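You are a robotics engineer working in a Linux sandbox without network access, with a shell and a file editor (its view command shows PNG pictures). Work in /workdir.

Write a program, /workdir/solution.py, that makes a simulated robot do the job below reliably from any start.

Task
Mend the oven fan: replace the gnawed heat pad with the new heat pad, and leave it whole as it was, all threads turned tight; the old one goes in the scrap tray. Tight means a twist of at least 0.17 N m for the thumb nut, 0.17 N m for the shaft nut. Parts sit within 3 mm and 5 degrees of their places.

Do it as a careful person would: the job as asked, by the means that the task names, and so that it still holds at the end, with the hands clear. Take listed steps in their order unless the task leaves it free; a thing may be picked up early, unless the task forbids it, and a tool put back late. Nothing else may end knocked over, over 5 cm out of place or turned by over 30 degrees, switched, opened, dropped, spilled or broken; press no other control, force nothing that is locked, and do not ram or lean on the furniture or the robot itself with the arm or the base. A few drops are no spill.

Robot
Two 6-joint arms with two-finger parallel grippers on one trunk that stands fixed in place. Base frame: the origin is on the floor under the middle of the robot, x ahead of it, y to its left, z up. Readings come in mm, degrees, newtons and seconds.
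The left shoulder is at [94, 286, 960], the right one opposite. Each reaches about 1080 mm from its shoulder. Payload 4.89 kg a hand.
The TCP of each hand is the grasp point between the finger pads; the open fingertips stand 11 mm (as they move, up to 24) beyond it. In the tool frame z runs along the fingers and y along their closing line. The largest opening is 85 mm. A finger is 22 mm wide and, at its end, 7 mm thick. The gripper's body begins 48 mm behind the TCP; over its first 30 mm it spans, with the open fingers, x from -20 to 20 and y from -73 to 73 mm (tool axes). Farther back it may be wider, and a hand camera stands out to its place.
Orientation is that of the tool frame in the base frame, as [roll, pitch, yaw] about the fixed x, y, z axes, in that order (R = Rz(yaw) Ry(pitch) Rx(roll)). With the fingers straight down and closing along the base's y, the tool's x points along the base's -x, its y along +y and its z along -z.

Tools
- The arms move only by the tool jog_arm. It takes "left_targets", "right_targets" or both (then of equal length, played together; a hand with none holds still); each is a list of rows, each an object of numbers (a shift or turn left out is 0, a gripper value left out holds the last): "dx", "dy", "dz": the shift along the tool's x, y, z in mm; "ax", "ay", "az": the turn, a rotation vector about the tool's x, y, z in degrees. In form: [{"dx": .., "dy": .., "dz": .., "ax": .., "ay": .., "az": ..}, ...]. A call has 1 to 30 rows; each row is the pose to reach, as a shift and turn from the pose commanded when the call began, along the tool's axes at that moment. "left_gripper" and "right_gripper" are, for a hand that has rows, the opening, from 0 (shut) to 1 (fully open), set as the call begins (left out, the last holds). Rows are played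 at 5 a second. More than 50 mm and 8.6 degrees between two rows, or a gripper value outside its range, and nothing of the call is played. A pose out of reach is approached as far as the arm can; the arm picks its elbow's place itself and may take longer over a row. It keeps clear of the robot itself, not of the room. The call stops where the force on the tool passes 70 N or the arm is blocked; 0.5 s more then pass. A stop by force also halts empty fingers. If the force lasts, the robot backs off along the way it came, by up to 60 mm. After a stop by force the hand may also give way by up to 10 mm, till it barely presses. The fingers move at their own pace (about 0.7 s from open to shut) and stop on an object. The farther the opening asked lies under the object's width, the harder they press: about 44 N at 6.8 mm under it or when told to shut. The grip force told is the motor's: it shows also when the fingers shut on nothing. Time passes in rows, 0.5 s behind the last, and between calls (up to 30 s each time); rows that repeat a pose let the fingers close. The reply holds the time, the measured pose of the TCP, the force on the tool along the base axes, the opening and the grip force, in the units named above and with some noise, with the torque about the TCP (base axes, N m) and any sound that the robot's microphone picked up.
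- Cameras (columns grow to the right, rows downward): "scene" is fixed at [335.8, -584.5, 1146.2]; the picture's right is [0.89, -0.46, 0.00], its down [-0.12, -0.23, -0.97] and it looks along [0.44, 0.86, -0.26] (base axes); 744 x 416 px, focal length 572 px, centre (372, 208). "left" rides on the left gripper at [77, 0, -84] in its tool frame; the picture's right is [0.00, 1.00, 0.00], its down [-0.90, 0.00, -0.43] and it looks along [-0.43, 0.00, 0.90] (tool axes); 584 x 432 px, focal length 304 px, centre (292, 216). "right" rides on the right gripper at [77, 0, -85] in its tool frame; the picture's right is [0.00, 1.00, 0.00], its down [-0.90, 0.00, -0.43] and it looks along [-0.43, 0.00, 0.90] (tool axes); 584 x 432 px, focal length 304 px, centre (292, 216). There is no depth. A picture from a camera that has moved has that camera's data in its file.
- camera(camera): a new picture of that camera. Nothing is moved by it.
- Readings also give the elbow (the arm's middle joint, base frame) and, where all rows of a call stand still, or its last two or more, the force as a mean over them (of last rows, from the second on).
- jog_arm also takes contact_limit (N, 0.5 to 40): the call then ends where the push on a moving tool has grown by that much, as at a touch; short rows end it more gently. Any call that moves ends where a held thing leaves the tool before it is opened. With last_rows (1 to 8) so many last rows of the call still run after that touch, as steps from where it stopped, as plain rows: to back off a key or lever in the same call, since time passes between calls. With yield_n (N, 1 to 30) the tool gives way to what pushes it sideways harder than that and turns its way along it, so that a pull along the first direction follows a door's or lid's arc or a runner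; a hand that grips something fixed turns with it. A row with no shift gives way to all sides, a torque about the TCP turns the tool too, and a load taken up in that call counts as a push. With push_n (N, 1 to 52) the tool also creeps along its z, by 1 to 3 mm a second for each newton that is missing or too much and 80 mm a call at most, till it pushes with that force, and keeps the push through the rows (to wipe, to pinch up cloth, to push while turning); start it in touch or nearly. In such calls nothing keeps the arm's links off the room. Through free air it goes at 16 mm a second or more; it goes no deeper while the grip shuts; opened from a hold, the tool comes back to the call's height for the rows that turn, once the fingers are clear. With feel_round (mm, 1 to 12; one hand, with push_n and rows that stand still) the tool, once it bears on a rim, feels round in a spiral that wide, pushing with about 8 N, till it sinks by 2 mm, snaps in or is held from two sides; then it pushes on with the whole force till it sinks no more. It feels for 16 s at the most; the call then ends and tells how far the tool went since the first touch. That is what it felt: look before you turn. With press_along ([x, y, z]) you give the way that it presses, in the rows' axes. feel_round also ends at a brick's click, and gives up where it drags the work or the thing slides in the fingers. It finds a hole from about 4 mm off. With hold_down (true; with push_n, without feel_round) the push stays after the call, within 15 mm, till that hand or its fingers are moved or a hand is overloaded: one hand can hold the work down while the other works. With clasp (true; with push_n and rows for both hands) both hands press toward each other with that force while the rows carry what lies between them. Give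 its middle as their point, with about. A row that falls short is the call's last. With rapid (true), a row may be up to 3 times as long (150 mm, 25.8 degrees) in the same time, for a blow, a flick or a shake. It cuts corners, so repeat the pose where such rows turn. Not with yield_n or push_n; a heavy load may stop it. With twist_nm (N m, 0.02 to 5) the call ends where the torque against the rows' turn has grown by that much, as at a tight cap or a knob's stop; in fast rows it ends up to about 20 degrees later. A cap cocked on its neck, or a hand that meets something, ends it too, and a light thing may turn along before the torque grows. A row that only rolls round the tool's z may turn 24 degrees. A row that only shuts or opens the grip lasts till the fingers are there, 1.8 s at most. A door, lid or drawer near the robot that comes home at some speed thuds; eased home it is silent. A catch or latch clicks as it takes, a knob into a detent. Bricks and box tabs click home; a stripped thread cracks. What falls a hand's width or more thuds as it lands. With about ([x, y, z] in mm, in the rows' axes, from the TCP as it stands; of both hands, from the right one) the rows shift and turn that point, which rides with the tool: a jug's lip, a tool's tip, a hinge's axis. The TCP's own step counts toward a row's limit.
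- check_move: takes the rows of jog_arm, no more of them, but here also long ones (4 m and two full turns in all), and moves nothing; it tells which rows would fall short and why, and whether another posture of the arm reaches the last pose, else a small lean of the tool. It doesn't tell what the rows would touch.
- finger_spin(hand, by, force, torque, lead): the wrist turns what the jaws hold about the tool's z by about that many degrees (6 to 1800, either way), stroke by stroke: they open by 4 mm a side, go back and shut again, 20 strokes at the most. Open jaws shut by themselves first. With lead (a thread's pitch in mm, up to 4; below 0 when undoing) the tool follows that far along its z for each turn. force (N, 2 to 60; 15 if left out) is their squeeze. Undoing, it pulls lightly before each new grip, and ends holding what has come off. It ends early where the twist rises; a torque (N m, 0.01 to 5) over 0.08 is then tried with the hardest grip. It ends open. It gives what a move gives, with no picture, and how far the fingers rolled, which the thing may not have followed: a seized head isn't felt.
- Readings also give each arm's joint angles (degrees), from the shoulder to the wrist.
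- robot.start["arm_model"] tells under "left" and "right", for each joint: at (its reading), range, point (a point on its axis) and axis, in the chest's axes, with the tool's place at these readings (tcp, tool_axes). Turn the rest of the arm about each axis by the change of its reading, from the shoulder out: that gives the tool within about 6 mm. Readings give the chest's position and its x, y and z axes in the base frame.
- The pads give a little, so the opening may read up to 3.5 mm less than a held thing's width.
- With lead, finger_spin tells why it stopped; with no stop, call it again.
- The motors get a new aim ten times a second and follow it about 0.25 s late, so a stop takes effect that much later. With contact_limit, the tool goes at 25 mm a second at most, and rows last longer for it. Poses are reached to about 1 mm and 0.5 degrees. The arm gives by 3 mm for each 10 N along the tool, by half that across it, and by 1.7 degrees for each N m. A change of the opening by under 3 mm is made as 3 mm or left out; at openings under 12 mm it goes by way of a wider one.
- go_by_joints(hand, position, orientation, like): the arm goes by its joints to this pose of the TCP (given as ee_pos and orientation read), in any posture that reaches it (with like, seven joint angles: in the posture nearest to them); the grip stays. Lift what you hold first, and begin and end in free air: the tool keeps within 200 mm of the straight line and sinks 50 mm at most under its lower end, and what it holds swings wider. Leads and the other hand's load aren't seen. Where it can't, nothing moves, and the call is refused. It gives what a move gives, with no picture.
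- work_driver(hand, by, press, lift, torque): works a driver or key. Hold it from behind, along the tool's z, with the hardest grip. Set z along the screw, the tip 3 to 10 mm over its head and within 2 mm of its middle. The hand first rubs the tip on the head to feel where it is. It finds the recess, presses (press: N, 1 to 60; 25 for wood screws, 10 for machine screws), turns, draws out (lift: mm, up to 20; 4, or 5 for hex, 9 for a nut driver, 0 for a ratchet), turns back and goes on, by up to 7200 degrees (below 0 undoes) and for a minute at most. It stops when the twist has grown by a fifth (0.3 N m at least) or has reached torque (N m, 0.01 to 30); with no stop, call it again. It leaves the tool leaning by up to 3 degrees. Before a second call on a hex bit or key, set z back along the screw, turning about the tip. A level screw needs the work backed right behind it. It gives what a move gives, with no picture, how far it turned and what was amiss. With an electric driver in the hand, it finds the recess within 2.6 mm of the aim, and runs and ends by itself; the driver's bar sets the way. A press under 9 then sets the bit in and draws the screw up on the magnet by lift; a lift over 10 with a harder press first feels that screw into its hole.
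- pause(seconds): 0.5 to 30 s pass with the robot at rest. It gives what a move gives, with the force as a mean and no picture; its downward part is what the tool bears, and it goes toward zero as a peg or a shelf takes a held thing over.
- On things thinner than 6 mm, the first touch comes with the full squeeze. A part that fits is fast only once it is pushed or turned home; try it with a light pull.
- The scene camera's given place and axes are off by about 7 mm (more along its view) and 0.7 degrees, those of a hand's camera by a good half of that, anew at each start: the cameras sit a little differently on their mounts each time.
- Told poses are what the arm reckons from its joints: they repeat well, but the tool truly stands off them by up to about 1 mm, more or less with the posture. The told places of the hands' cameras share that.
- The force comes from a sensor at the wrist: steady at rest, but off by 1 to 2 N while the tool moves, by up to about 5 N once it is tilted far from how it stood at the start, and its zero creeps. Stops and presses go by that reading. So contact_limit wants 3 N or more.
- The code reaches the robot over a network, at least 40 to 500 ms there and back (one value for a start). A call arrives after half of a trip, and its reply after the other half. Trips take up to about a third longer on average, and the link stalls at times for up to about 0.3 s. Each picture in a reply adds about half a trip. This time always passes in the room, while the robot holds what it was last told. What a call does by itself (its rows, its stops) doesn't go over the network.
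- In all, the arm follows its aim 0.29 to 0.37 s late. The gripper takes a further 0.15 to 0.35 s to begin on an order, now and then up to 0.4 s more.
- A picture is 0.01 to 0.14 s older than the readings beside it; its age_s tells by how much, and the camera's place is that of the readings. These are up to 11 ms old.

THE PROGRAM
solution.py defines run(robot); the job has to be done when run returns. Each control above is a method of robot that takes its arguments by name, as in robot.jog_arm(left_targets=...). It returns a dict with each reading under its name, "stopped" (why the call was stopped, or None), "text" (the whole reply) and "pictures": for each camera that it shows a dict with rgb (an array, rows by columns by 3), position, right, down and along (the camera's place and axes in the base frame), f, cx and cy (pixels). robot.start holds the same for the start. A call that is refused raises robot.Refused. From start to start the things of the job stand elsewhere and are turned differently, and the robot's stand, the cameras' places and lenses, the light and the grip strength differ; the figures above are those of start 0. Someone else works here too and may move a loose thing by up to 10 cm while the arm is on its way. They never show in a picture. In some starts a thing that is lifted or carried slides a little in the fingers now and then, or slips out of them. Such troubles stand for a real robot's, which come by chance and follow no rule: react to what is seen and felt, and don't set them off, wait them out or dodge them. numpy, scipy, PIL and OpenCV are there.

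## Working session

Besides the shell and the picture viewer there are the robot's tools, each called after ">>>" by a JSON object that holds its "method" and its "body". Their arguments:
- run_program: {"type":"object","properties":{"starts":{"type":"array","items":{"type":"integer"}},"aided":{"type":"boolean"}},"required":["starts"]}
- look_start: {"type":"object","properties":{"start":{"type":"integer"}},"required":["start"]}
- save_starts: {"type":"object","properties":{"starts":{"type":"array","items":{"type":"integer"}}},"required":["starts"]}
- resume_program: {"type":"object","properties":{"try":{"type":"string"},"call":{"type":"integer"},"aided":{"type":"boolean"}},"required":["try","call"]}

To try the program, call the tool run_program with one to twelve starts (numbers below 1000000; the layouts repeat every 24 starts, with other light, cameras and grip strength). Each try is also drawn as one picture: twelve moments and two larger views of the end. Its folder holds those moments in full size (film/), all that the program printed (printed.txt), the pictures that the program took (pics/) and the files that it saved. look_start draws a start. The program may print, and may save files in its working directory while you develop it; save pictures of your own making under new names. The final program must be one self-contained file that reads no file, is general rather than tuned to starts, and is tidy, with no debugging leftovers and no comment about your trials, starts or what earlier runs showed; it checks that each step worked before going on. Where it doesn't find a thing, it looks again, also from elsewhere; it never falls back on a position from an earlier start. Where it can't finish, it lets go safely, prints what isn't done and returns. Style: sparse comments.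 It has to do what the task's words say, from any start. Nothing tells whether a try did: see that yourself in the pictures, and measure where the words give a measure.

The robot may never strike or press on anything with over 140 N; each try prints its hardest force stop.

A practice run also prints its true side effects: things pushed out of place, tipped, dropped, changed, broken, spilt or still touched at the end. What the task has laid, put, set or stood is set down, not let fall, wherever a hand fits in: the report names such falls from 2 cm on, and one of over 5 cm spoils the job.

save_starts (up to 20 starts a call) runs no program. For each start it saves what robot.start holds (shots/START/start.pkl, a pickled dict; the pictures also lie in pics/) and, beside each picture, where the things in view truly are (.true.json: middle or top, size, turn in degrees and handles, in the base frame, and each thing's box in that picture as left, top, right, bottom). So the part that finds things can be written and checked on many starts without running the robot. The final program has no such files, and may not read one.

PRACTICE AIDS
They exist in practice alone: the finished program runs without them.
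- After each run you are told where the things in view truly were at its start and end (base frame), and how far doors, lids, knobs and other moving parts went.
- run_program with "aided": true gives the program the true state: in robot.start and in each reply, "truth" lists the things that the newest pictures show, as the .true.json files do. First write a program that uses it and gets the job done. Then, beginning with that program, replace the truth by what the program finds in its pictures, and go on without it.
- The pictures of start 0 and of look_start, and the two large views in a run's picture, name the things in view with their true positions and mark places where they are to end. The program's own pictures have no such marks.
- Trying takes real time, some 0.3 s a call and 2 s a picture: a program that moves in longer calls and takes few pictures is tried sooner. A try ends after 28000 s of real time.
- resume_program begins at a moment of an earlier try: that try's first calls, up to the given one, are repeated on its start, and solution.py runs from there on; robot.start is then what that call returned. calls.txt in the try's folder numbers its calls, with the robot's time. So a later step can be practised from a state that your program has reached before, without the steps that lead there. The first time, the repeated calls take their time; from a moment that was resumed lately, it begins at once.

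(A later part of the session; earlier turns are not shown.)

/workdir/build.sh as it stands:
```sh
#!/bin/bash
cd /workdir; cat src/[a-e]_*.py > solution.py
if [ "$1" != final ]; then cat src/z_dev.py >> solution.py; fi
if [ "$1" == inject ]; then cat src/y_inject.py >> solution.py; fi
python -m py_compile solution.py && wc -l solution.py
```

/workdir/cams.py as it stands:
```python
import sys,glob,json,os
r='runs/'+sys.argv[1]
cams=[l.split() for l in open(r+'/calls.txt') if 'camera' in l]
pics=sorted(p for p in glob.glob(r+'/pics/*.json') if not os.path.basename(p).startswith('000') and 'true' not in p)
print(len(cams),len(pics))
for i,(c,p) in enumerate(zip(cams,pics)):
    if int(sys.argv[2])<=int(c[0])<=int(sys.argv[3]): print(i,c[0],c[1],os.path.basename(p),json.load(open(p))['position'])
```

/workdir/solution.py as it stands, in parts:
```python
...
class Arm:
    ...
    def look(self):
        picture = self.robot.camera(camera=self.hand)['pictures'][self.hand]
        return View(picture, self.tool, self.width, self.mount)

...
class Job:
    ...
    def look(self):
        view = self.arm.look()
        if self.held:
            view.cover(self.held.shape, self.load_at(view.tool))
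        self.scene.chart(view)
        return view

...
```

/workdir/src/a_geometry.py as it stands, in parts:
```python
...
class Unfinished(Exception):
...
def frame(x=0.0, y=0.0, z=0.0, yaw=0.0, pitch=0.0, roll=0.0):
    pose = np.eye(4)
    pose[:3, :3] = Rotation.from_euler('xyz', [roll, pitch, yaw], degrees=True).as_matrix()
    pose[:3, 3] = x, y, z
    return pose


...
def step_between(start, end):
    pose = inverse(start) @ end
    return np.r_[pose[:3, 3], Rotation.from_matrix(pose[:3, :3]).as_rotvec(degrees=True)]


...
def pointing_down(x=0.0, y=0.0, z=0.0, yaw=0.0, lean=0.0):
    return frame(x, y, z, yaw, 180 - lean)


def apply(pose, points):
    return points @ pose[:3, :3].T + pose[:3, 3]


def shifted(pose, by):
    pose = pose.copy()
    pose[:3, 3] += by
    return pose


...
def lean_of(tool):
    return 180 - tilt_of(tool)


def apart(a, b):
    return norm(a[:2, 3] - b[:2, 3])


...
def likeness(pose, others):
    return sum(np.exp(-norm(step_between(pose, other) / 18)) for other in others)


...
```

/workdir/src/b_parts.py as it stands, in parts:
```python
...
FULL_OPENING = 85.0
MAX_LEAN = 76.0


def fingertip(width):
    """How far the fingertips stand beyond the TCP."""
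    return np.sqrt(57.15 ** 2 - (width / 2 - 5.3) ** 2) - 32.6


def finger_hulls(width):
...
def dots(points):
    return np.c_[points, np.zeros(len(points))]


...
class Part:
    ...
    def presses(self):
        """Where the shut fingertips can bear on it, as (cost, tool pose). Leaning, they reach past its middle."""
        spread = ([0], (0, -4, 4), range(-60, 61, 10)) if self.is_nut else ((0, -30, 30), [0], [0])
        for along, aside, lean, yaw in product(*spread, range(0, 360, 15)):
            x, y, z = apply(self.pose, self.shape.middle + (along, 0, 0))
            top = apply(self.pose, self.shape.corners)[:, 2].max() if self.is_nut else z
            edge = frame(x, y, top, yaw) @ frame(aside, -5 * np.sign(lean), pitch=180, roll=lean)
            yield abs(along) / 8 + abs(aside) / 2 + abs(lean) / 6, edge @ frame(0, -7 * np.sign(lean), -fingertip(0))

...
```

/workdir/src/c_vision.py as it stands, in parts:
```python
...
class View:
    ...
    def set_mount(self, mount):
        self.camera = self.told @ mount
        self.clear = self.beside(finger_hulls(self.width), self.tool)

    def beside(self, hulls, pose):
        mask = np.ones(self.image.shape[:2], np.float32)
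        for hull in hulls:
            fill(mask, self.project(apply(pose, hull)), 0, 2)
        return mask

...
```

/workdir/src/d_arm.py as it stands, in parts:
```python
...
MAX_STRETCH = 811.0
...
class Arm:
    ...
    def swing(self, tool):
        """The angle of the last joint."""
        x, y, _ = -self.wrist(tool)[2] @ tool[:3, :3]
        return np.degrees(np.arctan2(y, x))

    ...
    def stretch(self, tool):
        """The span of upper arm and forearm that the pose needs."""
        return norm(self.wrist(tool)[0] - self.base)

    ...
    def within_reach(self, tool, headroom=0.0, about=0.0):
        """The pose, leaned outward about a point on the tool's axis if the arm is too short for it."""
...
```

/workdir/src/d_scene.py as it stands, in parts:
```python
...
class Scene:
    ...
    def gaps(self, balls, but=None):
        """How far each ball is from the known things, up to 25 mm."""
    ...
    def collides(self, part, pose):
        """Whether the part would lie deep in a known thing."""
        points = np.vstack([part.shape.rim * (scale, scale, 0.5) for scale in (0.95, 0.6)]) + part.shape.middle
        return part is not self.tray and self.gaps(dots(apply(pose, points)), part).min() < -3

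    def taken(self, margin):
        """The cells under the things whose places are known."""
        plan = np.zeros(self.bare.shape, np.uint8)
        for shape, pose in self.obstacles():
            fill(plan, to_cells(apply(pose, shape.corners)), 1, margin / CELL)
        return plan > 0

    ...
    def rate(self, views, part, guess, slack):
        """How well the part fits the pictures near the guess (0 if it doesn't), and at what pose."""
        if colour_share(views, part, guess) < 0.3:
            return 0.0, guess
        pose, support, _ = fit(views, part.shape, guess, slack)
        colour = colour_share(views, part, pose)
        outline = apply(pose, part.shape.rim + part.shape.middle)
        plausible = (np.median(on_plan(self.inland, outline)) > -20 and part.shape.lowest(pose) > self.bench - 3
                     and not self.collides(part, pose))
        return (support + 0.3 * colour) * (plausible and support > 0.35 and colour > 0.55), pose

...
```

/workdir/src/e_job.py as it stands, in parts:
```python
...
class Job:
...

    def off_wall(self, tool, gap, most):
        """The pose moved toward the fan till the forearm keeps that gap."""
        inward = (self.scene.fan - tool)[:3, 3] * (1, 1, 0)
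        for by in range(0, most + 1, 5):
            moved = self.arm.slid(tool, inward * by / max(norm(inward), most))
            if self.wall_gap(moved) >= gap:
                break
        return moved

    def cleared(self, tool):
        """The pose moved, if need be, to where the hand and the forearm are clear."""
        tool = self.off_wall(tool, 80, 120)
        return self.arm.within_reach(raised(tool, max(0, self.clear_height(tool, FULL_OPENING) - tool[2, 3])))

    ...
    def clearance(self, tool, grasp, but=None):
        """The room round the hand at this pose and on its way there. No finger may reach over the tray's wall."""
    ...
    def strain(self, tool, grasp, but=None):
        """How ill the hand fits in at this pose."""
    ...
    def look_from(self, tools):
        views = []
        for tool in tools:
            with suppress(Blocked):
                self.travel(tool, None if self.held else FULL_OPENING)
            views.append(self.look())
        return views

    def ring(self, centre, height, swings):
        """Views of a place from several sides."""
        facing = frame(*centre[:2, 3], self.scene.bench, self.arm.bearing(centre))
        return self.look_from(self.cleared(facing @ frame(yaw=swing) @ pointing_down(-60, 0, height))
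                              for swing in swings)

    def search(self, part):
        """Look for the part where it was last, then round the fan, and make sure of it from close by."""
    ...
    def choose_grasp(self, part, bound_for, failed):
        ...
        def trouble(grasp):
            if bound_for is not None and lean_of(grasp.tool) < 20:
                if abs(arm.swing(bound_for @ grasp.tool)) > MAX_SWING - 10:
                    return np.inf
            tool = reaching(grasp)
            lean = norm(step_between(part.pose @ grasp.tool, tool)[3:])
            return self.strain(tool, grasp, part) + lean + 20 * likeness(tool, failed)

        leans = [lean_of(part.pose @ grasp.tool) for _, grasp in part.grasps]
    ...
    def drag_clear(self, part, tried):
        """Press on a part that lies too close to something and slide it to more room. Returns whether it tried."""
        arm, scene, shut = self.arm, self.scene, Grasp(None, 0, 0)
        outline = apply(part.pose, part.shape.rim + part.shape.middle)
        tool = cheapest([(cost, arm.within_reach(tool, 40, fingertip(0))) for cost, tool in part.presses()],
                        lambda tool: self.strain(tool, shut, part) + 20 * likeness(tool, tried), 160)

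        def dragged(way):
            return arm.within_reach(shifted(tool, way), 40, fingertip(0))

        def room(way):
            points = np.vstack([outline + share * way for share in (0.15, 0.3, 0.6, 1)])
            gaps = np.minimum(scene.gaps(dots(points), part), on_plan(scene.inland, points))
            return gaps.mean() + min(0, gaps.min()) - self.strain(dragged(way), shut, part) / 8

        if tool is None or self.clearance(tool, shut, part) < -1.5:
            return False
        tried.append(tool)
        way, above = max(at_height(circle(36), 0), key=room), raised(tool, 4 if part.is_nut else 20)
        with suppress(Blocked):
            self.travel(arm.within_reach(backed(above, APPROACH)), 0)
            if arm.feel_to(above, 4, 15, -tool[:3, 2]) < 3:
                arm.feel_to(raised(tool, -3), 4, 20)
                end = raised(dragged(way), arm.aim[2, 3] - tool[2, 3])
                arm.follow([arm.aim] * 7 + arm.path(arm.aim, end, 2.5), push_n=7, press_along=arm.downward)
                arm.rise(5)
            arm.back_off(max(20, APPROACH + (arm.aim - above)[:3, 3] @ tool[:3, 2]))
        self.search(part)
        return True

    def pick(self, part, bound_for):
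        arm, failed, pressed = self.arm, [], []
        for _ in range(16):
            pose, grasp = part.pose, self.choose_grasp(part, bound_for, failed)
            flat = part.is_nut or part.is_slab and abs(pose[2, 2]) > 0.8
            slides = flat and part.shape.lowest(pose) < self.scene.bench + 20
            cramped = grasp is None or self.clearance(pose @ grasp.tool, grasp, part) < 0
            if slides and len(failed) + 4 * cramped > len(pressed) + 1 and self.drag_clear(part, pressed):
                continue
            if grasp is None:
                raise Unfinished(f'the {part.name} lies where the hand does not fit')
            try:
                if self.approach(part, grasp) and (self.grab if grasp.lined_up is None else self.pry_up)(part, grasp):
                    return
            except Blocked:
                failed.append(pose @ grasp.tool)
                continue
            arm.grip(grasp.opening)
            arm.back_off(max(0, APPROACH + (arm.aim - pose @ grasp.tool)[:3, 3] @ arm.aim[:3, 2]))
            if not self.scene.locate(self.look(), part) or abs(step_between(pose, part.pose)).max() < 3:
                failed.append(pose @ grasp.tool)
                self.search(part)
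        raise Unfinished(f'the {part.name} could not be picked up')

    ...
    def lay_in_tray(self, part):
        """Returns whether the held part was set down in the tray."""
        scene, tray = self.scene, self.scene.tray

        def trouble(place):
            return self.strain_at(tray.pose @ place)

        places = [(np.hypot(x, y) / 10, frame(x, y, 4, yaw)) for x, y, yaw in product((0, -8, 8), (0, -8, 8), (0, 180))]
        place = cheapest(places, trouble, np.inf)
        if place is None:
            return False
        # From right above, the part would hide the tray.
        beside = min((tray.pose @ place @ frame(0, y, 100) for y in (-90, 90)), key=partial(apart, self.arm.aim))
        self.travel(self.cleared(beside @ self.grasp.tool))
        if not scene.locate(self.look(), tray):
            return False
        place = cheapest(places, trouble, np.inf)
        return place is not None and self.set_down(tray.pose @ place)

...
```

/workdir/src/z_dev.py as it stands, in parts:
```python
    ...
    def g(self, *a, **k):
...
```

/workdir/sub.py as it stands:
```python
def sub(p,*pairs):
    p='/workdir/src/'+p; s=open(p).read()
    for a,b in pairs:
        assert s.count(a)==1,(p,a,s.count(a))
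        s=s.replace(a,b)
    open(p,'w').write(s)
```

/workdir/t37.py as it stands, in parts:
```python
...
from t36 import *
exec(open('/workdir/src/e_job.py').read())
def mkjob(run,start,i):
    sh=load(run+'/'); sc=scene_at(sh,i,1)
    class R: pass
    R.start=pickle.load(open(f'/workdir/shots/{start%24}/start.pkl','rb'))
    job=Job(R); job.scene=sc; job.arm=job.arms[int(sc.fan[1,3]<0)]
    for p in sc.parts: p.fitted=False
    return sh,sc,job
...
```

View /workdir/m.png

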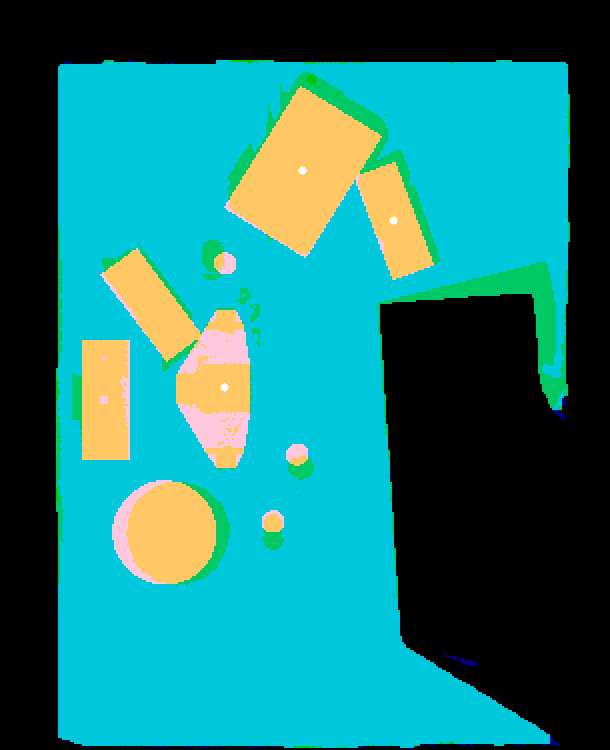

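```bash
cd /workdir && cat > e2.py <<'E'
from sub import sub
sub('b_parts.py',
('''MAX_LEAN = 76.0
''','''MAX_LEAN = 76.0
PALM = np.array(list(product((-20, 20), (-30, 30), (-48, -78))))
'''),
('''((0, -30, 30), [0], [0])''','''((0, -30, 30), [0], (0, -20, 20))'''))
sub('c_vision.py',
('''self.beside(finger_hulls(self.width), self.tool)''','''self.beside(finger_hulls(self.width) + [PALM], self.tool)'''))
sub('d_scene.py',
('''    def taken(self, margin):''','''    def hovers(self, part, pose):
        """Whether the part would rest on neither the bench nor a known thing."""
        points = apply(pose, part.shape.samples[:, :3])
        return min(points[:, 2].min() - self.bench, self.gaps(dots(points), part).min()) > 15

    def taken(self, margin):'''),
('''and not self.collides(part, pose))''','''and not self.collides(part, pose) and not self.hovers(part, pose))'''))
sub('e_job.py',
('''    def off_wall(self, tool, gap, most):''','''    def overreach(self, pose):
        """By how much the bench under the pose lies too far off for an upright hand."""
        return max(0, self.arm.stretch(pointing_down(*pose[:2, 3], self.scene.bench)) - MAX_STRETCH)

    def off_wall(self, tool, gap, most):'''),
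('''        """Press on a part that lies too close to something and slide it to more room. Returns whether it tried."""''',
 '''        """Press on a part that can't be gripped and slide it to more room or nearer. Returns whether it tried."""'''),
('''            return gaps.mean() + min(0, gaps.min()) - self.strain(dragged(way), shut, part) / 8
''','''            trouble = self.strain(dragged(way), shut, part) + 2 * self.overreach(shifted(part.pose, way))
            return gaps.mean() + min(0, gaps.min()) - trouble / 8
'''),
('''            cramped = grasp is None or self.clearance(pose @ grasp.tool, grasp, part) < 0
            if slides and len(failed) + 4 * cramped > len(pressed) + 1 and self.drag_clear(part, pressed):
                continue
            if grasp is None:
                raise Unfinished(f'the {part.name} lies where the hand does not fit')
''','''            drags = 8 if grasp is None else 3 if self.clearance(pose @ grasp.tool, grasp, part) < 0 else -1
            if slides and len(pressed) < drags + len(failed) and self.drag_clear(part, pressed):
                continue
            if grasp is None:
                self.search(part)
                if abs(step_between(pose, part.pose)).max() < 3:
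                    raise Unfinished(f'the {part.name} lies where the hand does not fit')
                continue
'''),
('''        beside = min((tray.pose @ place @ frame(0, y, 100) for y in (-90, 90)), key=partial(apart, self.arm.aim))
''','''        beside = min((tray.pose @ place @ frame(0, y, 100) for y in (-90, 90)),
                     key=lambda pose: apart(pose, self.arm.aim) + 2 * self.overreach(pose))
'''))
E
python e2.py && ./build.sh && python t36.py | tail -10; python t37.py | sed -n 9,18p; head -5 reg23.txt; wc -l reg23.txt; cat t23.py | head -40; sed -n '/^class Shape/,/def edges/p' src/a_geometry.py
```

```text
1921 solution.py
scrap tray (array([822.,  42., 741.]), 146, 0)
shaft nut (array([651., 245., 741.]), 0, 0)
impeller (array([899., 492., 741.]), 0, 0)
thumb nut (array([868., 140., 741.]), 0, 0)
thumb nut (array([793., 409., 741.]), 0, 0)
clamp plate (array([749., 493., 741.]), 60, 0)
gnawed pad (array([868., 150., 841.]), 90, 0)
new pad (array([763., 271., 741.]), 139, 0)
scrap tray (array([822.,  42., 741.]), 146, 0)
True (array([651., 245., 741.]), 0, 0) [np.float64(0.05), np.float64(0.05), np.float64(0.65), np.float64(0.74)]
None 5.13203239440918
(np.float64(86.7), 32, -38, np.float64(-11.3), 811, 387, array([1022.,   67.,  770.]))
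(np.float64(88.5), 32, 142, np.float64(-11.3), 811, 387, array([1022.,   67.,  770.]))
(np.float64(89.3), 32, 91, np.float64(-13.2), 811, 410, array([1007.,   13.,  767.]))
(np.float64(89.3), 32, -89, np.float64(-13.2), 811, 410, array([1007.,   13.,  767.]))
(np.float64(91.2), 32, 76, np.float64(-13.2), 811, 410, array([1007.,   13.,  767.]))
(np.float64(91.6), 32, -104, np.float64(-13.2), 811, 410, array([1007.,   13.,  767.]))
(np.float64(92.1), 32, -74, np.float64(-13.2), 811, 410, array([1007.,   13.,  767.]))
(np.float64(92.6), 32, 106, np.float64(-13.2), 811, 410, array([1007.,   13.,  767.]))
vertical stretch 934.0864285340397
ok       027_start65 20+3 impeller True <733 469 740 t0> 1.12 err 1.1 dt 0 T [734.0, 469.0, 749.0] t0 was True [732.9 468.8 739.8] t0.0 9s 
ok       027_start51 73+3 impeller True <895 -496 741 t0> 1.08 err 1.9 dt 0 T [894.0, -496.0, 749.0] t0 was True [ 895.3 -496.3  741.4] t0.0 8s 
ok       027_start65 23+4 impeller True <733 469 740 t0> 1.08 err 0.8 dt 0 T [734.0, 469.0, 749.0] t0 was True [733.2 468.9 739.8] t0.0 10s 
ok       027_start51 76+4 impeller True <895 -496 741 t0> 1.04 err 1.5 dt 0 T [894.0, -496.0, 749.0] t0 was True [ 895.1 -496.4  740.9] t0.0 10s 
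ok       028_start24 14+3 shaft nut True <818 247 875 t0> 1.03 err 0.5 dt 0 T [818.0, 247.0, 883.0] t0 was True [818.1 247.4 874.7] t0.0 8s 
170 reg23.txt
# replay of the logged identify calls after drops
from t9 import *
from multiprocessing import Pool
def f(x): return f"<{x[0,3]:.0f} {x[1,3]:.0f} {x[2,3]:.0f} t{tilt_of(x):.0f}>"
def one(run):
    cv2.setNumThreads(1); out=[]; todo=[]; n=0
    for l in open(f'runs/{run}/log.txt'):
        if re.search(r'(remove|refit|scrap) RAISED Slipped',l): n=2
        m=re.search(r'identify \((.*?)\) (.+?)([+-]52)? <(\S+) (\S+) (\S+) .*?> -> (\w+) <(\S+) (\S+) (\S+) y\S+ t(\S+)>',l)
        if m and n: n-=1; todo.append(m)
    if not todo: return out
    sh=load(run+'/')
    for m in todo:
        ids=[int(x[4:]) for x in m[1].split()]; sc=scene_at(sh,ids[0],len(ids))
        part=[p for p in sc.parts if p.name==m[2] and (m[3] is None or p.offset==float(m[3]))][0]; part.fitted=False
        views=[mkview(sh[k]) for k in ids]; at=frame(*map(float,m.group(4,5,6))); t0=time.time()
        before=[p.pose for p in sc.parts]; sc.recheck(views,part)
        moved=[f'{p.name} {f(b)}->{f(p.pose)}' for p,b in zip(sc.parts,before) if p.pose is not b]
        ok=sc.identify(views,part,at)
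        tr=[t for k in ids for t in (sh[k]['truth'] or []) if t['name']==NAMES.get(m[2],m[2]) and 'centre' in t]
        c=apply(part.pose,np.array([0,0,part.shape.corners[:,2].max()/2])); s='no truth'; bad=False
        if tr:
            t=min(tr,key=lambda t:norm(t['centre']-c)); dt=abs(tilt_of(part.pose)-t['tilt']); dt=min(dt,abs(180-tilt_of(part.pose)-t['tilt'])) if part.shape is PAD else dt
            s=f"err {norm(t['centre']-c):.1f} dt {dt:.0f} T {t['centre']} t{t['tilt']}"; bad=norm(t['centre']-c)>3 or dt>8
        old=np.array(m.group(8,9,10),float); diff=norm(old-part.pose[:3,3])>3 or ok!=(m[7]=='True')
        line=f"{'BAD ' if bad or not ok else 'ok  '}{'DIFF' if diff else '    '} {run} {ids[0]}+{len(ids)} {m[2]} {ok} {f(part.pose)} {max(r for r,_ in sc.found):.2f} {s} was {m[7]} {old} t{m[11]} {time.time()-t0:.0f}s {moved or ''}"
        print(line,flush=True)
if __name__=='__main__':
    runs=[r.split('/')[-1] for p in sys.argv[1:] for r in sorted(glob.glob(f'runs/{p}*'))]
    with Pool(2) as P: P.map(one,runs,1)
class Shape:
    """Convex prisms (outline, low, high), the main one first, and flat marks (outline, height) such as holes."""

    def __init__(self, prisms, marks=()):
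        self.prisms, self.marks = list(prisms), list(marks)
        self.planes, self.hulls, lines = [], [], []
        for outline, low, high in self.prisms:
            runs = np.roll(outline, -1, 0) - outline
            normals = np.c_[runs[:, 1], -runs[:, 0]] / norm(runs, axis=1)[:, None]
            walls = np.c_[at_height(normals, 0), -(normals * outline).sum(1)]
            self.planes.append(np.vstack([walls, [0, 0, 1, -high], [0, 0, -1, low]]))
            self.hulls.append(np.vstack([at_height(outline, low), at_height(outline, high)]))
            lines += sides(outline, low) + sides(outline, high)
            if len(outline) == 4:
                lines += zip(at_height(outline, low), at_height(outline, high))
        self.samples = sample(lines + [side for mark in self.marks for side in sides(*mark)])
        self.corners = np.vstack(self.hulls)
        outline, low, high = self.prisms[0]
        self.middle = (low + high) / 2 * UP
        rim = sample(sides(outline, low) + sides(outline, high))[:, :3]
        self.rim = rim[np.linspace(0, len(rim), 48, endpoint=False).astype(int)] - self.middle

    def under(self, other, x=0.0, z=0.0):
        """This shape with another one standing on it."""
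        return Shape(self.prisms + [(o + [x, 0], a + z, b + z) for o, a, b in other.prisms],
                     self.marks + [(o + [x, 0], a + z) for o, a in other.marks])

    def hides(self, points, eye):
        hidden = np.zeros(len(points), bool)
        for planes in self.planes:
            height = points @ planes[:, :3].T + planes[:, 3] + 0.25
            rate = (eye - points) @ planes[:, :3].T + 1e-9
            enter = np.where(rate < 0, -height / rate, 0).max(1)
            leave = np.where(rate > 0, -height / rate, 1).min(1)
            hidden |= enter < leave
        return hidden

    def edges(self, eye):
```

```bash
cd /workdir && nproc; P=$(awk '{for(i=1;i<=NF;i++) if ($i ~ /_start/) print substr($i,1,3)}' reg23.txt | sort -u | tr '\n' ' '); echo $P; (python t23.py $P > reg23_new.txt 2>&1 &) ; cat >> t37.py <<'E'
    res=[]
    for cost,tool in pad.presses():
        l0=lean_of(tool); d=tool[:3,2]
        tool=arm.within_reach(tool,40,fingertip(0))
        if l0>1:
            balls=np.vstack([arm.balls(tool,0)-np.r_[by*tool[:3,2],0] for by in (0,20,45,75)]); g=sc.gaps(balls,pad)
            res.append((round(cost+job.strain(tool,shut,pad),1),round(lean_of(tool)),d.round(2),round(arm.swing(tool)),round(job.clearance(tool,shut,pad),1),round(arm.stretch(tool)),tool[:3,3].round(),balls[g.argmin()].round(),round(g.min())))
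    for r in sorted(res,key=lambda r:r[0])[:8]: print(*r)
    for r in sorted(res,key=lambda r:-r[4])[:8]: print(*r)
E
python t37.py | tail -16
```

```text
2
027 028 030 031
86.7 32 [-0.24 -0.24 -0.94] -38 -11.3 811 [1022.   67.  770.] [853. 240. 929.  60.] -11
88.5 32 [-0.24 -0.24 -0.94] 142 -11.3 811 [1022.   67.  770.] [853. 240. 929.  60.] -11
105.7 35 [-0.17 -0.3  -0.94] -21 -20.1 811 [1014.   39.  769.] [849. 226. 922.  60.] -19
108.0 35 [-0.17 -0.3  -0.94] 159 -20.1 811 [1014.   39.  769.] [849. 226. 922.  60.] -19
115.5 35 [-0.17 -0.3  -0.94] -20 -22.4 811 [1004.   11.  769.] [855. 267. 919.  60.] -21
117.9 35 [-0.17 -0.3  -0.94] 160 -22.4 811 [1004.   11.  769.] [855. 267. 919.  60.] -21
inf 40 [ 0.    0.34 -0.94] 19 -1.7 819 [1014.   45.  768.] [832. 153. 898.  60.] -1
inf 35 [-0.09  0.33 -0.94] 35 16.2 825 [1013.   45.  769.] [776. 180. 923.  60.] 16
inf 21 [-0.33  0.09 -0.94] 88 22.6 834 [1020.   71.  772.] [738. 267. 963.  60.] 23
inf 21 [-0.33  0.09 -0.94] -92 22.6 834 [1020.   71.  772.] [738. 267. 963.  60.] 23
inf 21 [-0.34  0.   -0.94] 101 21.1 830 [1020.   70.  772.] [806. 270. 961.  60.] 21
inf 21 [-0.34 -0.   -0.94] -79 21.1 830 [1020.   70.  772.] [806. 270. 961.  60.] 21
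inf 22 [-0.34  0.   -0.94] 102 20.6 830 [1009.   42.  772.] [802. 250. 961.  60.] 21
inf 22 [-0.34 -0.   -0.94] -78 20.6 830 [1009.   42.  772.] [802. 250. 961.  60.] 21
inf 22 [-0.3   0.17 -0.94] 76 20.0 836 [1010.   44.  772.] [799. 216. 960.  60.] 20
inf 22 [-0.3   0.17 -0.94] -104 20.0 836 [1010.   44.  772.] [799. 216. 960.  60.] 20
```

```bash
cd /workdir && python - <<'E'
from sub import sub
sub('b_parts.py',('''((0, -30, 30), [0], (0, -20, 20))''','''((0, -30, 30), [0], [0])'''))
E
python cams.py 058_start480039 55 90; cat > harness.py <<'E'
import base64, zlib, numpy as np
def write(sc, mount, blades, pi, a, b):
    state=dict(fan=sc.fan.tolist(),mount=mount.tolist(),poses=[None if p.pose is None else p.pose.tolist() for p in sc.parts],
      fitted=[bool(p.fitted) for p in sc.parts],blades=blades,
      maps=[base64.b64encode(zlib.compress(np.packbits(m).tobytes())).decode() for m in (sc.bare,sc.top)])
    open('/workdir/solution.py','a').write(f'''
_STATE = {state!r}
import base64, zlib
_steps0 = Job.steps
def _steps(self):
    sc = self.scene
    sc.fan, sc.blades = np.array(_STATE['fan']), _STATE['blades']
    self.arm = self.arms[int(sc.fan[1, 3] < 0)]; self.arm.mount = np.array(_STATE['mount'])
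    for p, q, f in zip(sc.parts, _STATE['poses'], _STATE['fitted']): p.pose, p.fitted = (None if q is None else np.array(q)), f
    sc.bare, sc.top = [np.unpackbits(np.frombuffer(zlib.decompress(base64.b64decode(m)), np.uint8)).reshape(sc.bare.shape) > 0 for m in _STATE['maps']]
    part = sc.parts[{pi}]; part.fitted = False
    def again():
        self.look(); self.search(part)
    return [('again', again)] + _steps0(self)[{a}:{b}]
Job.steps = _steps
''')
E
grep -n "thumb nut.*-> True\|shaft nut.*-> True" runs/059_start480039/log.txt | head -4 | cut -c1-160
```

```text
66 66
13 66 159.5 087_left.json [883.5, 204.9, 996.6]
14 68 166.9 090_left.json [913.1, 343.6, 890.8]
15 73 174.4 095_left.json [912.9, 343.8, 913.5]
16 75 180.3 098_left.json [747.5, 276.8, 1039.5]
17 77 184.2 100_left.json [747.9, 276.7, 988.6]
18 79 187.9 102_left.json [747.3, 277.1, 965.4]
19 81 190.2 105_left.json [747.4, 276.7, 964.3]
20 84 196.6 108_left.json [667.3, 417.4, 892.9]
21 89 205.2 114_left.json [666.7, 417.3, 914.3]
17:  171.4 #73         locate view15 shaft nut -> True <878.1 413.5 739.7 y117.0 t0.0> 1.07 T[878.0, 413.0, 749.0] y118.0 t0 z[740.0, 759.0]
46:  332.1 #142        locate view27 thumb nut+52 -> True <909.2 344.2 740.2 y150.9 t0.0> 1.03 T[908.0, 344.0, 747.0] y144.0 t0 z[740.0, 754.0] T[818.0, 195.0, 
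59:  448.0 #189        locate view30 thumb nut-52 -> True <803.4 90.6 740.2 y112.7 t0.0> 1.17 T[803.0, 91.0, 747.0] y119.0 t0 z[740.0, 754.0]
117:  597.6 #260      locate view57 thumb nut-52 -> True <803.2 90.9 740.2 y112.7 t0.0> 1.15 T[803.0, 91.0, 747.0] y119.0 t0 z[740.0, 754.0]
```

```bash
cd /workdir && cat > r480039.py <<'E'
from t37 import *
import harness
sh,sc,job=mkjob('059_start480039',480039,38); b=sc.bench
sc.thumb_nuts[0].pose=frame(818,91,b); sc.thumb_nuts[1].pose=frame(908,329,b); sc.plate.pose=frame(669,261,b,-90); sc.impeller.pose=frame(742,427,b,-60)
sc.old_pad.pose=frame(993,25,b+100,-58); sc.tray.pose=frame(917,-23,b,-58)
harness.write(sc,sh[20]['mount'],-90.05,5,7,8)
E
./build.sh && python r480039.py && tail -c 900 solution.py | head -3
```

```text
1921 solution.py
nBXeoGGnJwKU+Gw8rJcPidvEk+eXt/9uEEPHzO49nkPBzOcs+dwNkUPJxNXp69aS/7xFLygajqx7nEcBSPDq4or3yU7hYwm6ocHFzJg+GocjCcJW9WrXlCdWb4sjyeKpqPw9F8GM7MfchJPnkfclz6uxw/Ux94MPzzEE9rwsf68wO27fDGOsxkyPNQqm4WchzHcRzn8/MH7lEMbA==']}
import base64, zlib
_steps0 = Job.steps
```

>>> {"method": "resume_program", "body": {"try": "058_start480039", "call": 218, "aided": true}}

```text
start 480039: the program ran to its end; ended at 745 s after 106 calls; force stops 0; side effects: none; picture: runs/060_start480039/film.png
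truly, at the start (base frame, mm): new heat pad middle [726.0, 142.0, 746.0], turned -127.0 degrees; clamp plate middle [818.0, 247.0, 831.0], turned -90.0 degrees; fan impeller middle [818.0, 247.0, 859.0], turned -90.0 degrees; thumb nut middle [818.0, 195.0, 833.0], turned -90.0 degrees; shaft nut middle [818.0, 247.0, 877.0], turned -90.0 degrees; gnawed heat pad middle [818.0, 247.0, 816.0], turned -90.0 degrees; scrap tray top [917.0, -23.0, 744.0], turned -58.0 degrees
truly, at the end (base frame, mm): new heat pad middle [726.0, 142.0, 746.0], turned -127.0 degrees; clamp plate middle [669.0, 261.0, 748.0], turned -90.0 degrees; fan impeller middle [742.0, 427.0, 749.0], turned -60.0 degrees; thumb nut middle [908.0, 329.0, 747.0], turned 158.0 degrees; thumb nut middle [818.0, 91.0, 747.0], turned 124.0 degrees; gnawed heat pad middle [1025.0, 18.0, 761.0], turned -108.0 degrees; scrap tray top [917.0, -23.0, 744.0], turned -58.0 degrees
Stopped: the gnawed pad is not to be seen. Not done: put the gnawed pad in the tray.
```

```bash
cd /workdir && cut -c1-250 runs/060_start480039/log.txt | head -30; head -5 runs/060_start480039/moves.txt | cut -c1-300
```

```text
    0.0 #1    search gnawed pad
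  528.4 #7      identify (view1 view2 view3) gnawed pad <993.0 25.0 840.2 y-58.0 t0.0> -> True <1016.8 20.3 753.8 y-103.6 t12.4> 0.96 T[1018.0, 21.0, 761.0] y-102.0 t12 z[740.0, 782.0]
  536.8 #8         >> left hand out of reach, approached as far as the arm can: row 7 (row 7: joint 3 at its end (1 is at the shoulder); short by 18.0 mm and 7.0 degrees) | [1036.6, -39.2, 910.0] [0.9, -2.3, -2.1] [-0.03, -0.2, 0.26] 85.1
  539.0 #9         >> the left forearm leant on something, up to 18 N [1007.4, -30.3, 968.8] [0.7, -1.9, -0.9] [0.19, 0.02, 0.15] 85.1
  551.4 #15        >> left hand out of reach, approached as far as the arm can: row 16 (row 16: joint 3 at its end (1 is at the shoulder); short by 2.0 mm and 8.0 degrees)  [1067.7, 51.2, 869.4] [0.7, -2.0, -1.3] [0.13, -0.04, 0.19] 85.1
  553.4 #16        >> the left forearm leant on something, up to 12 N [1043.5, 57.4, 870.1] [0.8, -2.0, -0.8] [0.2, 0.01, 0.2] 85.1
  553.4 #17     identify (view4 view5 view6 view7) gnawed pad <1016.8 20.3 753.8 y-103.6 t12.4> -> True <1016.8 20.3 754.2 y-103.7 t12.5> 0.98 T[1018.0, 21.0, 761.0] y-102.0 t12 z[740.0, 782.0]
  553.4 #17   scrap gnawed pad
  553.4 #17     pick gnawed pad None
  553.4 #17       choose_grasp gnawed pad None () -> <-44.3 -8.5 28.0 y173.1 t143.5> w54/74 
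  573.3 #20       locate view8 gnawed pad -> True <1017.0 20.2 754.2 y-103.7 t12.5> 1.13 T[1018.0, 21.0, 761.0] y-102.0 t12 z[740.0, 782.0]
  576.9 #22       locate view9 gnawed pad -> True <1016.9 20.5 754.2 y-103.7 t12.5> 1.14 T[1018.0, 21.0, 761.0] y-102.0 t12 z[740.0, 782.0]
  580.1 #24       locate view10 gnawed pad -> True <1017.1 20.6 754.2 y-103.7 t12.5> 1.10 T[1018.0, 21.0, 761.0] y-102.0 t12 z[740.0, 782.0]
  585.4 #28       locate view11 gnawed pad -> False <1017.1 20.6 754.2 y-103.7 t12.5> 0.00 T[1025.0, 18.0, 761.0] y-108.0 t12 z[740.0, 781.0]
  585.4 #28       search gnawed pad
  594.3 #30            >> left hand out of reach, approached as far as the arm can: row 9 (row 9: joint 3 at its end (1 is at the shoulder); short by 2.0 mm and 4.0 degrees) [1057.7, 63.4, 970.3] [0.8, -1.4, -0.9] [0.1, 0.01, 0.12] 85.1
  606.0 #35            >> left hand out of reach, approached as far as the arm can: row 20 (row 20: joint 3 at its end (1 is at the shoulder); short by 2.0 mm and 6.0 degrees) [1031.2, -36.5, 969.8] [0.6, -2.0, -1.0] [0.12, -0.03, 0.19] 85.1
  608.0 #37         identify (view12 view13 view14) gnawed pad <1017.1 20.6 754.2 y-103.7 t12.5> -> True <1024.1 17.5 754.1 y-108.9 t11.6> 0.93 T[1025.0, 18.0, 761.0] y-108.0 t12 z[740.0, 781.0]
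  616.1 #38            >> left hand out of reach, approached as far as the arm can: row 7 (row 7: joint 3 at its end (1 is at the shoulder); short by 12.0 mm and 6.0 degrees) | [1042.0, -33.8, 906.4] [0.7, -2.4, -1.8] [-0.01, -0.15, 0.3] 85.1
  618.2 #39            >> the left forearm leant on something, up to 39 N [1015.6, -18.6, 969.2] [0.5, -2.1, -1.3] [0.12, -0.06, 0.18] 85.1
  628.5 #45            >> the left forearm leant on something, up to 19 N | stopped in row 10 (left hand): the arm was blocked (forearm on something outside); the commanded pos [1036.8, 58.0, 874.0] [0.5, -2.2, -0.9] [0.13, -0.03, 0.23] 85.1
  630.5 #46            >> the left forearm leant on something, up to 9 N [1005.0, 66.6, 868.3] [0.8, -1.2, -0.2] [0.13, 0.09, 0.1] 85.1
  630.5 #47         identify (view15 view16 view17 view18) gnawed pad <1024.1 17.5 754.1 y-108.9 t11.6> -> True <1024.1 17.6 754.0 y-109.0 t11.8> 0.90 T[1025.0, 18.0, 761.0] y-108.0 t12 z[740.0, 781.0]
  630.5 #47       choose_grasp gnawed pad None (<1023.1 68.2 775.9 y76.1 t150.7>) -> None 
  630.5 #47       drag_clear gnawed pad ()
  630.5 #47       search gnawed pad
  645.0 #48            >> left hand out of reach, approached as far as the arm can: row 12 (row 12: joint 3 at its end (1 is at the shoulder); short by 2.0 mm and 8.0 degrees) [1065.0, 60.9, 967.9] [0.5, -2.1, -0.7] [0.15, -0.01, 0.22] 85.1
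  646.0 #49            >> left hand out of reach, approached as far as the arm can: row 1 (row 1: joint 3 at its end (1 is at the shoulder); short by 3.0 mm and 1.0 degrees) [1064.1, 61.5, 968.7] [0.8, -1.8, -0.7] [0.13, 0.01, 0.18] 85.1
  656.8 #53            >> left hand out of reach, approached as far as the arm can: row 23 (row 23: joint 3 at its end (1 is at the shoulder); short by 1.0 mm and 3.0 degrees) [1037.9, -40.2, 970.4] [0.5, -1.8, -1.1] [0.05, -0.05, 0.18] 85.1
  658.9 #55         identify (view19 view20 view21) gnawed pad <1024.1 17.6 754.0 y-109.0 t11.8> -> True <1024.2 17.4 753.9 y-108.8 t11.8> 0.93 T[1025.0, 18.0, 761.0] y-108.0 t12 z[740.0, 781.0]
  518.5 #2 jog_arm n=3 [-5.46 -1.83 -2.71  1.36 -0.93  0.42] {'left_gripper': 1.0} [1036.4, 67.1, 969.9] [145.8, -19.9, 50.6] [1.0, -1.6, -1.0] [0.15, 0.04, 0.13] 85.1 
  523.3 #4 jog_arm n=18 [ -78.81  -34.65  -58.21   25.16   11.85 -118.37] {'left_gripper': 1.0} [935.1, 40.7, 970.3] [179.9, 16.0, 164.5] [0.4, -0.9, -0.3] [0.13, 0.05, 0.02] 85.1 
  528.4 #6 jog_arm n=18 [ -86.55  -51.85   24.81   26.76  -12.68 -118.17] {'left_gripper': 1.0} [1006.0, -31.9, 969.0] [-144.1, -20.5, -82.4] [0.4, -1.8, -0.7] [0.17, -0.01, 0.16] 85.1 
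  536.8 #8 jog_arm n=13 [-30.88  23.89  99.62   0.26  -0.38 -15.03] {'left_gripper': 1.0} [1036.6, -39.2, 910.0] [-114.3, -40.6, -91.6] [0.9, -2.3, -2.1] [-0.03, -0.2, 0.26] 85.1 left hand out of reach, approached as far as the arm can: row 7 (row 7: joint 3 at its end (1 is at the shoulder); short 
  539.0 #9 jog_arm n=6 [ 34.64 -32.77 -46.88 -24.78 -19.11  10.35] {} [1007.4, -30.3, 968.8] [-144.3, -20.7, -82.4] [0.7, -1.9, -0.9] [0.19, 0.02, 0.15] 85.1 the left forearm leant on something, up to 18 N
```

```bash
cd /workdir && python - <<'E'
from sub import sub
sub('b_parts.py',('''((0, -30, 30), [0], [0])''','''((0, -30, 30, -55, 55), [0], [0])'''))
sub('e_job.py',
('''        return self.look_from(self.cleared(facing @ frame(yaw=swing) @ pointing_down(-60, 0, height))
                              for swing in swings)
''','''        tools = [facing @ frame(yaw=swing) @ pointing_down(-60, 0, height) for swing in swings]
        return self.look_from(self.cleared(self.arm.within_reach(tool, 20, height)) for tool in tools)
'''),
('''            lean = norm(step_between(part.pose @ grasp.tool, tool)[3:])
            return self.strain(tool, grasp, part) + lean + 20 * likeness(tool, failed)
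''','''            lean = step_between(part.pose @ grasp.tool, tool)[3:]
            if grasp.width * abs(np.radians(lean[0])) > 16:     # one fingertip would pass over the part
                return np.inf
            return self.strain(tool, grasp, part) + norm(lean) + 20 * likeness(tool, failed)
'''))
E
./build.sh && python r480039.py; wc -l reg23_new.txt; grep -c "^ok" reg23_new.txt reg23.txt
```

```text
1923 solution.py
104 reg23_new.txt
reg23_new.txt:103
reg23.txt:168
```

>>> {"method": "resume_program", "body": {"try": "058_start480039", "call": 218, "aided": true}}

```text
start 480039: the program ran to its end; ended at 870 s after 122 calls; force stops 0; side effects: none; picture: runs/061_start480039/film.png
truly, at the start (base frame, mm): new heat pad middle [726.0, 142.0, 746.0], turned -127.0 degrees; clamp plate middle [818.0, 247.0, 831.0], turned -90.0 degrees; fan impeller middle [818.0, 247.0, 859.0], turned -90.0 degrees; thumb nut middle [818.0, 195.0, 833.0], turned -90.0 degrees; shaft nut middle [818.0, 247.0, 877.0], turned -90.0 degrees; gnawed heat pad middle [818.0, 247.0, 816.0], turned -90.0 degrees; scrap tray top [917.0, -23.0, 744.0], turned -58.0 degrees
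truly, at the end (base frame, mm): new heat pad middle [726.0, 142.0, 746.0], turned -127.0 degrees; clamp plate middle [669.0, 261.0, 748.0], turned -90.0 degrees; fan impeller middle [742.0, 427.0, 749.0], turned -60.0 degrees; thumb nut middle [908.0, 329.0, 747.0], turned 158.0 degrees; thumb nut middle [818.0, 91.0, 747.0], turned 124.0 degrees; gnawed heat pad middle [883.0, -16.0, 750.0], turned -56.0 degrees; scrap tray top [883.0, -16.0, 744.0], turned -55.0 degrees
Trying again: the gnawed pad slipped out of the fingers.
The heat pad is replaced and the fan is whole again.
```

```bash
cd /workdir && cut -c1-230 runs/061_start480039/log.txt | head -60
```

```text
    0.0 #1    search gnawed pad
  528.8 #7      identify (view1 view2 view3) gnawed pad <993.0 25.0 840.2 y-58.0 t0.0> -> True <1017.0 20.5 753.8 y-103.7 t12.2> 1.00 alt 0.74/t0 T[1018.0, 21.0, 761.0] y-102.0 t12 z[740.0, 782.0]
  549.0 #15     identify (view4 view5 view6 view7) gnawed pad <1017.0 20.5 753.8 y-103.7 t12.2> -> True <1016.8 20.4 754.2 y-103.7 t12.4> 0.98 T[1018.0, 21.0, 761.0] y-102.0 t12 z[740.0, 782.0]
  549.0 #15   scrap gnawed pad
  549.0 #15     pick gnawed pad None
  549.0 #15       choose_grasp gnawed pad None () -> None 
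  549.0 #15       drag_clear gnawed pad ()
  584.0 #21         search gnawed pad
  599.6 #27           identify (view8 view9 view10) gnawed pad <1016.8 20.4 754.2 y-103.7 t12.4> -> True <996.8 35.7 754.1 y-97.5 t13.1> 0.98 alt 0.65/t5 T[998.0, 36.0, 761.0] y-96.0 t13 z[740.0, 782.0]
  620.2 #35           identify (view11 view12 view13 view14) gnawed pad <996.8 35.7 754.1 y-97.5 t13.1> -> True <996.6 35.8 754.5 y-97.6 t13.3> 0.99 T[998.0, 36.0, 761.0] y-96.0 t13 z[740.0, 782.0]
  620.2 #35       choose_grasp gnawed pad None () -> None 
  620.2 #35       drag_clear gnawed pad (<1018.7 76.6 773.6 y-14.7 t153.0>)
  654.8 #42         search gnawed pad
  671.6 #48           identify (view15 view16 view17) gnawed pad <996.6 35.8 754.5 y-97.6 t13.3> -> True <978.5 45.2 753.6 y-98.5 t12.3> 0.98 alt 0.70/t0 T[979.0, 46.0, 761.0] y-97.0 t13 z[740.0, 782.0]
  691.8 #56           identify (view18 view19 view20 view21) gnawed pad <978.5 45.2 753.6 y-98.5 t12.3> -> True <978.2 45.0 754.2 y-98.6 t12.7> 1.00 T[979.0, 46.0, 761.0] y-97.0 t13 z[740.0, 782.0]
  691.8 #56       choose_grasp gnawed pad None () -> None 
  691.8 #56       drag_clear gnawed pad (<1018.7 76.6 773.6 y-14.7 t153.0> <988.7 39.0 783.1 y27.6 t157.0>)
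  721.9 #62         search gnawed pad
  735.6 #68           identify (view22 view23 view24) gnawed pad <978.2 45.0 754.2 y-98.6 t12.7> -> True <965.2 69.6 752.3 y-91.9 t11.9> 0.98 alt 0.71/t0 T[966.0, 70.0, 760.0] y-91.0 t12 z[740.0, 779.0]
  756.1 #76           identify (view25 view26 view27 view28) gnawed pad <965.2 69.6 752.3 y-91.9 t11.9> -> True <965.1 69.6 752.9 y-92.0 t12.3> 1.00 alt 0.67/t12 T[966.0, 70.0, 760.0] y-91.0 t12 z[740.0, 779.0]
  756.1 #76       choose_grasp gnawed pad None () -> <-44.7 -3.9 22.7 y-2.3 t163.7> w54/74 
  770.2 #78       locate view29 gnawed pad -> True <965.2 69.4 752.9 y-91.9 t12.3> 1.07 T[966.0, 70.0, 760.0] y-91.0 t12 z[740.0, 779.0]
  773.8 #80       locate view30 gnawed pad -> True <965.0 69.6 752.9 y-91.9 t12.3> 1.11 T[966.0, 70.0, 760.0] y-91.0 t12 z[740.0, 779.0]
  777.0 #82       locate view31 gnawed pad -> True <965.3 69.2 752.9 y-91.9 t12.3> 1.09 T[966.0, 70.0, 760.0] y-91.0 t12 z[740.0, 779.0]
  780.9 #83          >> stopped in row 1 (left hand): the held thing left the tool; the commanded pose is now the measured one [966.6, 116.7, 774.6] [0.3, -0.6, 0.0] [0.12, 0.03, 0.02] 51.7
  780.9 #84       take gnawed pad <965.9 70.8 752.9 y-90.4 t12.3> 54 -> None [ 41.63  -1.95 -29.01 -16.79   2.14   4.06] w51.7 T[974.0, 68.0, 746.0] y-91.0 t0 z[740.0, 753.0]
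  782.9 #85       release
  784.5 #86     pick RAISED Slipped('the gnawed pad slipped out of the fingers')
  784.5 #86   scrap RAISED Slipped('the gnawed pad slipped out of the fingers')
  784.5 #86   search gnawed pad
  797.1 #92     identify (view33 view34 view35) gnawed pad <964.0 74.2 773.1 y-90.4 t0.0> -> True <974.6 68.5 740.2 y-91.0 t0.0> 0.94 T[974.0, 68.0, 746.0] y-91.0 t0 z[740.0, 753.0]
  817.4 #100    identify (view36 view37 view38 view39) gnawed pad <974.6 68.5 740.2 y-91.0 t0.0> -> True <974.9 68.6 739.4 y-91.0 t0.0> 1.00 T[974.0, 68.0, 746.0] y-91.0 t0 z[740.0, 753.0]
  817.4 #100  scrap gnawed pad
  817.4 #100    pick gnawed pad None
  817.4 #100      choose_grasp gnawed pad None () -> <-49.1 -1.7 30.0 y0.1 t162.5> w54/74 
  830.1 #102      locate view40 gnawed pad -> True <974.9 68.4 739.4 y-90.9 t0.0> 1.12 T[974.0, 68.0, 746.0] y-91.0 t0 z[740.0, 753.0]
  834.8 #104      locate view41 gnawed pad -> True <975.0 68.0 739.4 y-90.9 t0.0> 1.12 T[974.0, 68.0, 746.0] y-91.0 t0 z[740.0, 753.0]
  839.0 #106      locate view42 gnawed pad -> True <975.0 68.2 739.4 y-90.9 t0.0> 1.07 T[974.0, 68.0, 746.0] y-91.0 t0 z[740.0, 753.0]
  841.8 #108      take gnawed pad <975.9 67.5 739.4 y-91.7 t0.0> 54 -> None [ 38.91  -1.64 -43.82  -7.2   16.25   0.04] w54.0 T[975.0, 68.0, 747.0] y-92.0 t0 z[740.0, 753.0]
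  844.0 #109    lay_in_tray gnawed pad
  844.0 #109      carry 104 high 19 rows, swing -84 -36
  849.1 #111      locate view44 scrap tray -> True <883.1 -16.6 740.2 y-55.6 t0.0> 0.78 T[883.0, -16.0, 752.0] y-55.0 t0 z[740.0, 765.0]
  849.1 #111      set_down <883.1 -16.6 744.2 y-55.6 t0.0>
  849.1 #111        carry 104 high 7 rows, swing -36 -38
  852.6 #113        check_hold -> False [ 38.91  -1.64 -43.82  -7.2   16.25   0.04] <882.7 -16.2 782.6 y-55.5 t0.2> T[882.0, -16.0, 790.0] y-56.0 t0 z[783.0, 796.0]
  857.4 #115        release
  860.2 #118        locate view46 gnawed pad -> True <883.0 -15.5 744.2 y-55.3 t0.0> 1.17 alt 0.73/t0 T[883.0, -16.0, 750.0] y-56.0 t0 z[744.0, 757.0]
  860.2 #119    locate view47 scrap tray -> True <883.9 -16.7 740.2 y-55.0 t0.0> 0.89 T[883.0, -16.0, 752.0] y-55.0 t0 z[740.0, 765.0]
  860.2 #119  withdraw
  869.5 #122  cpu 99
```

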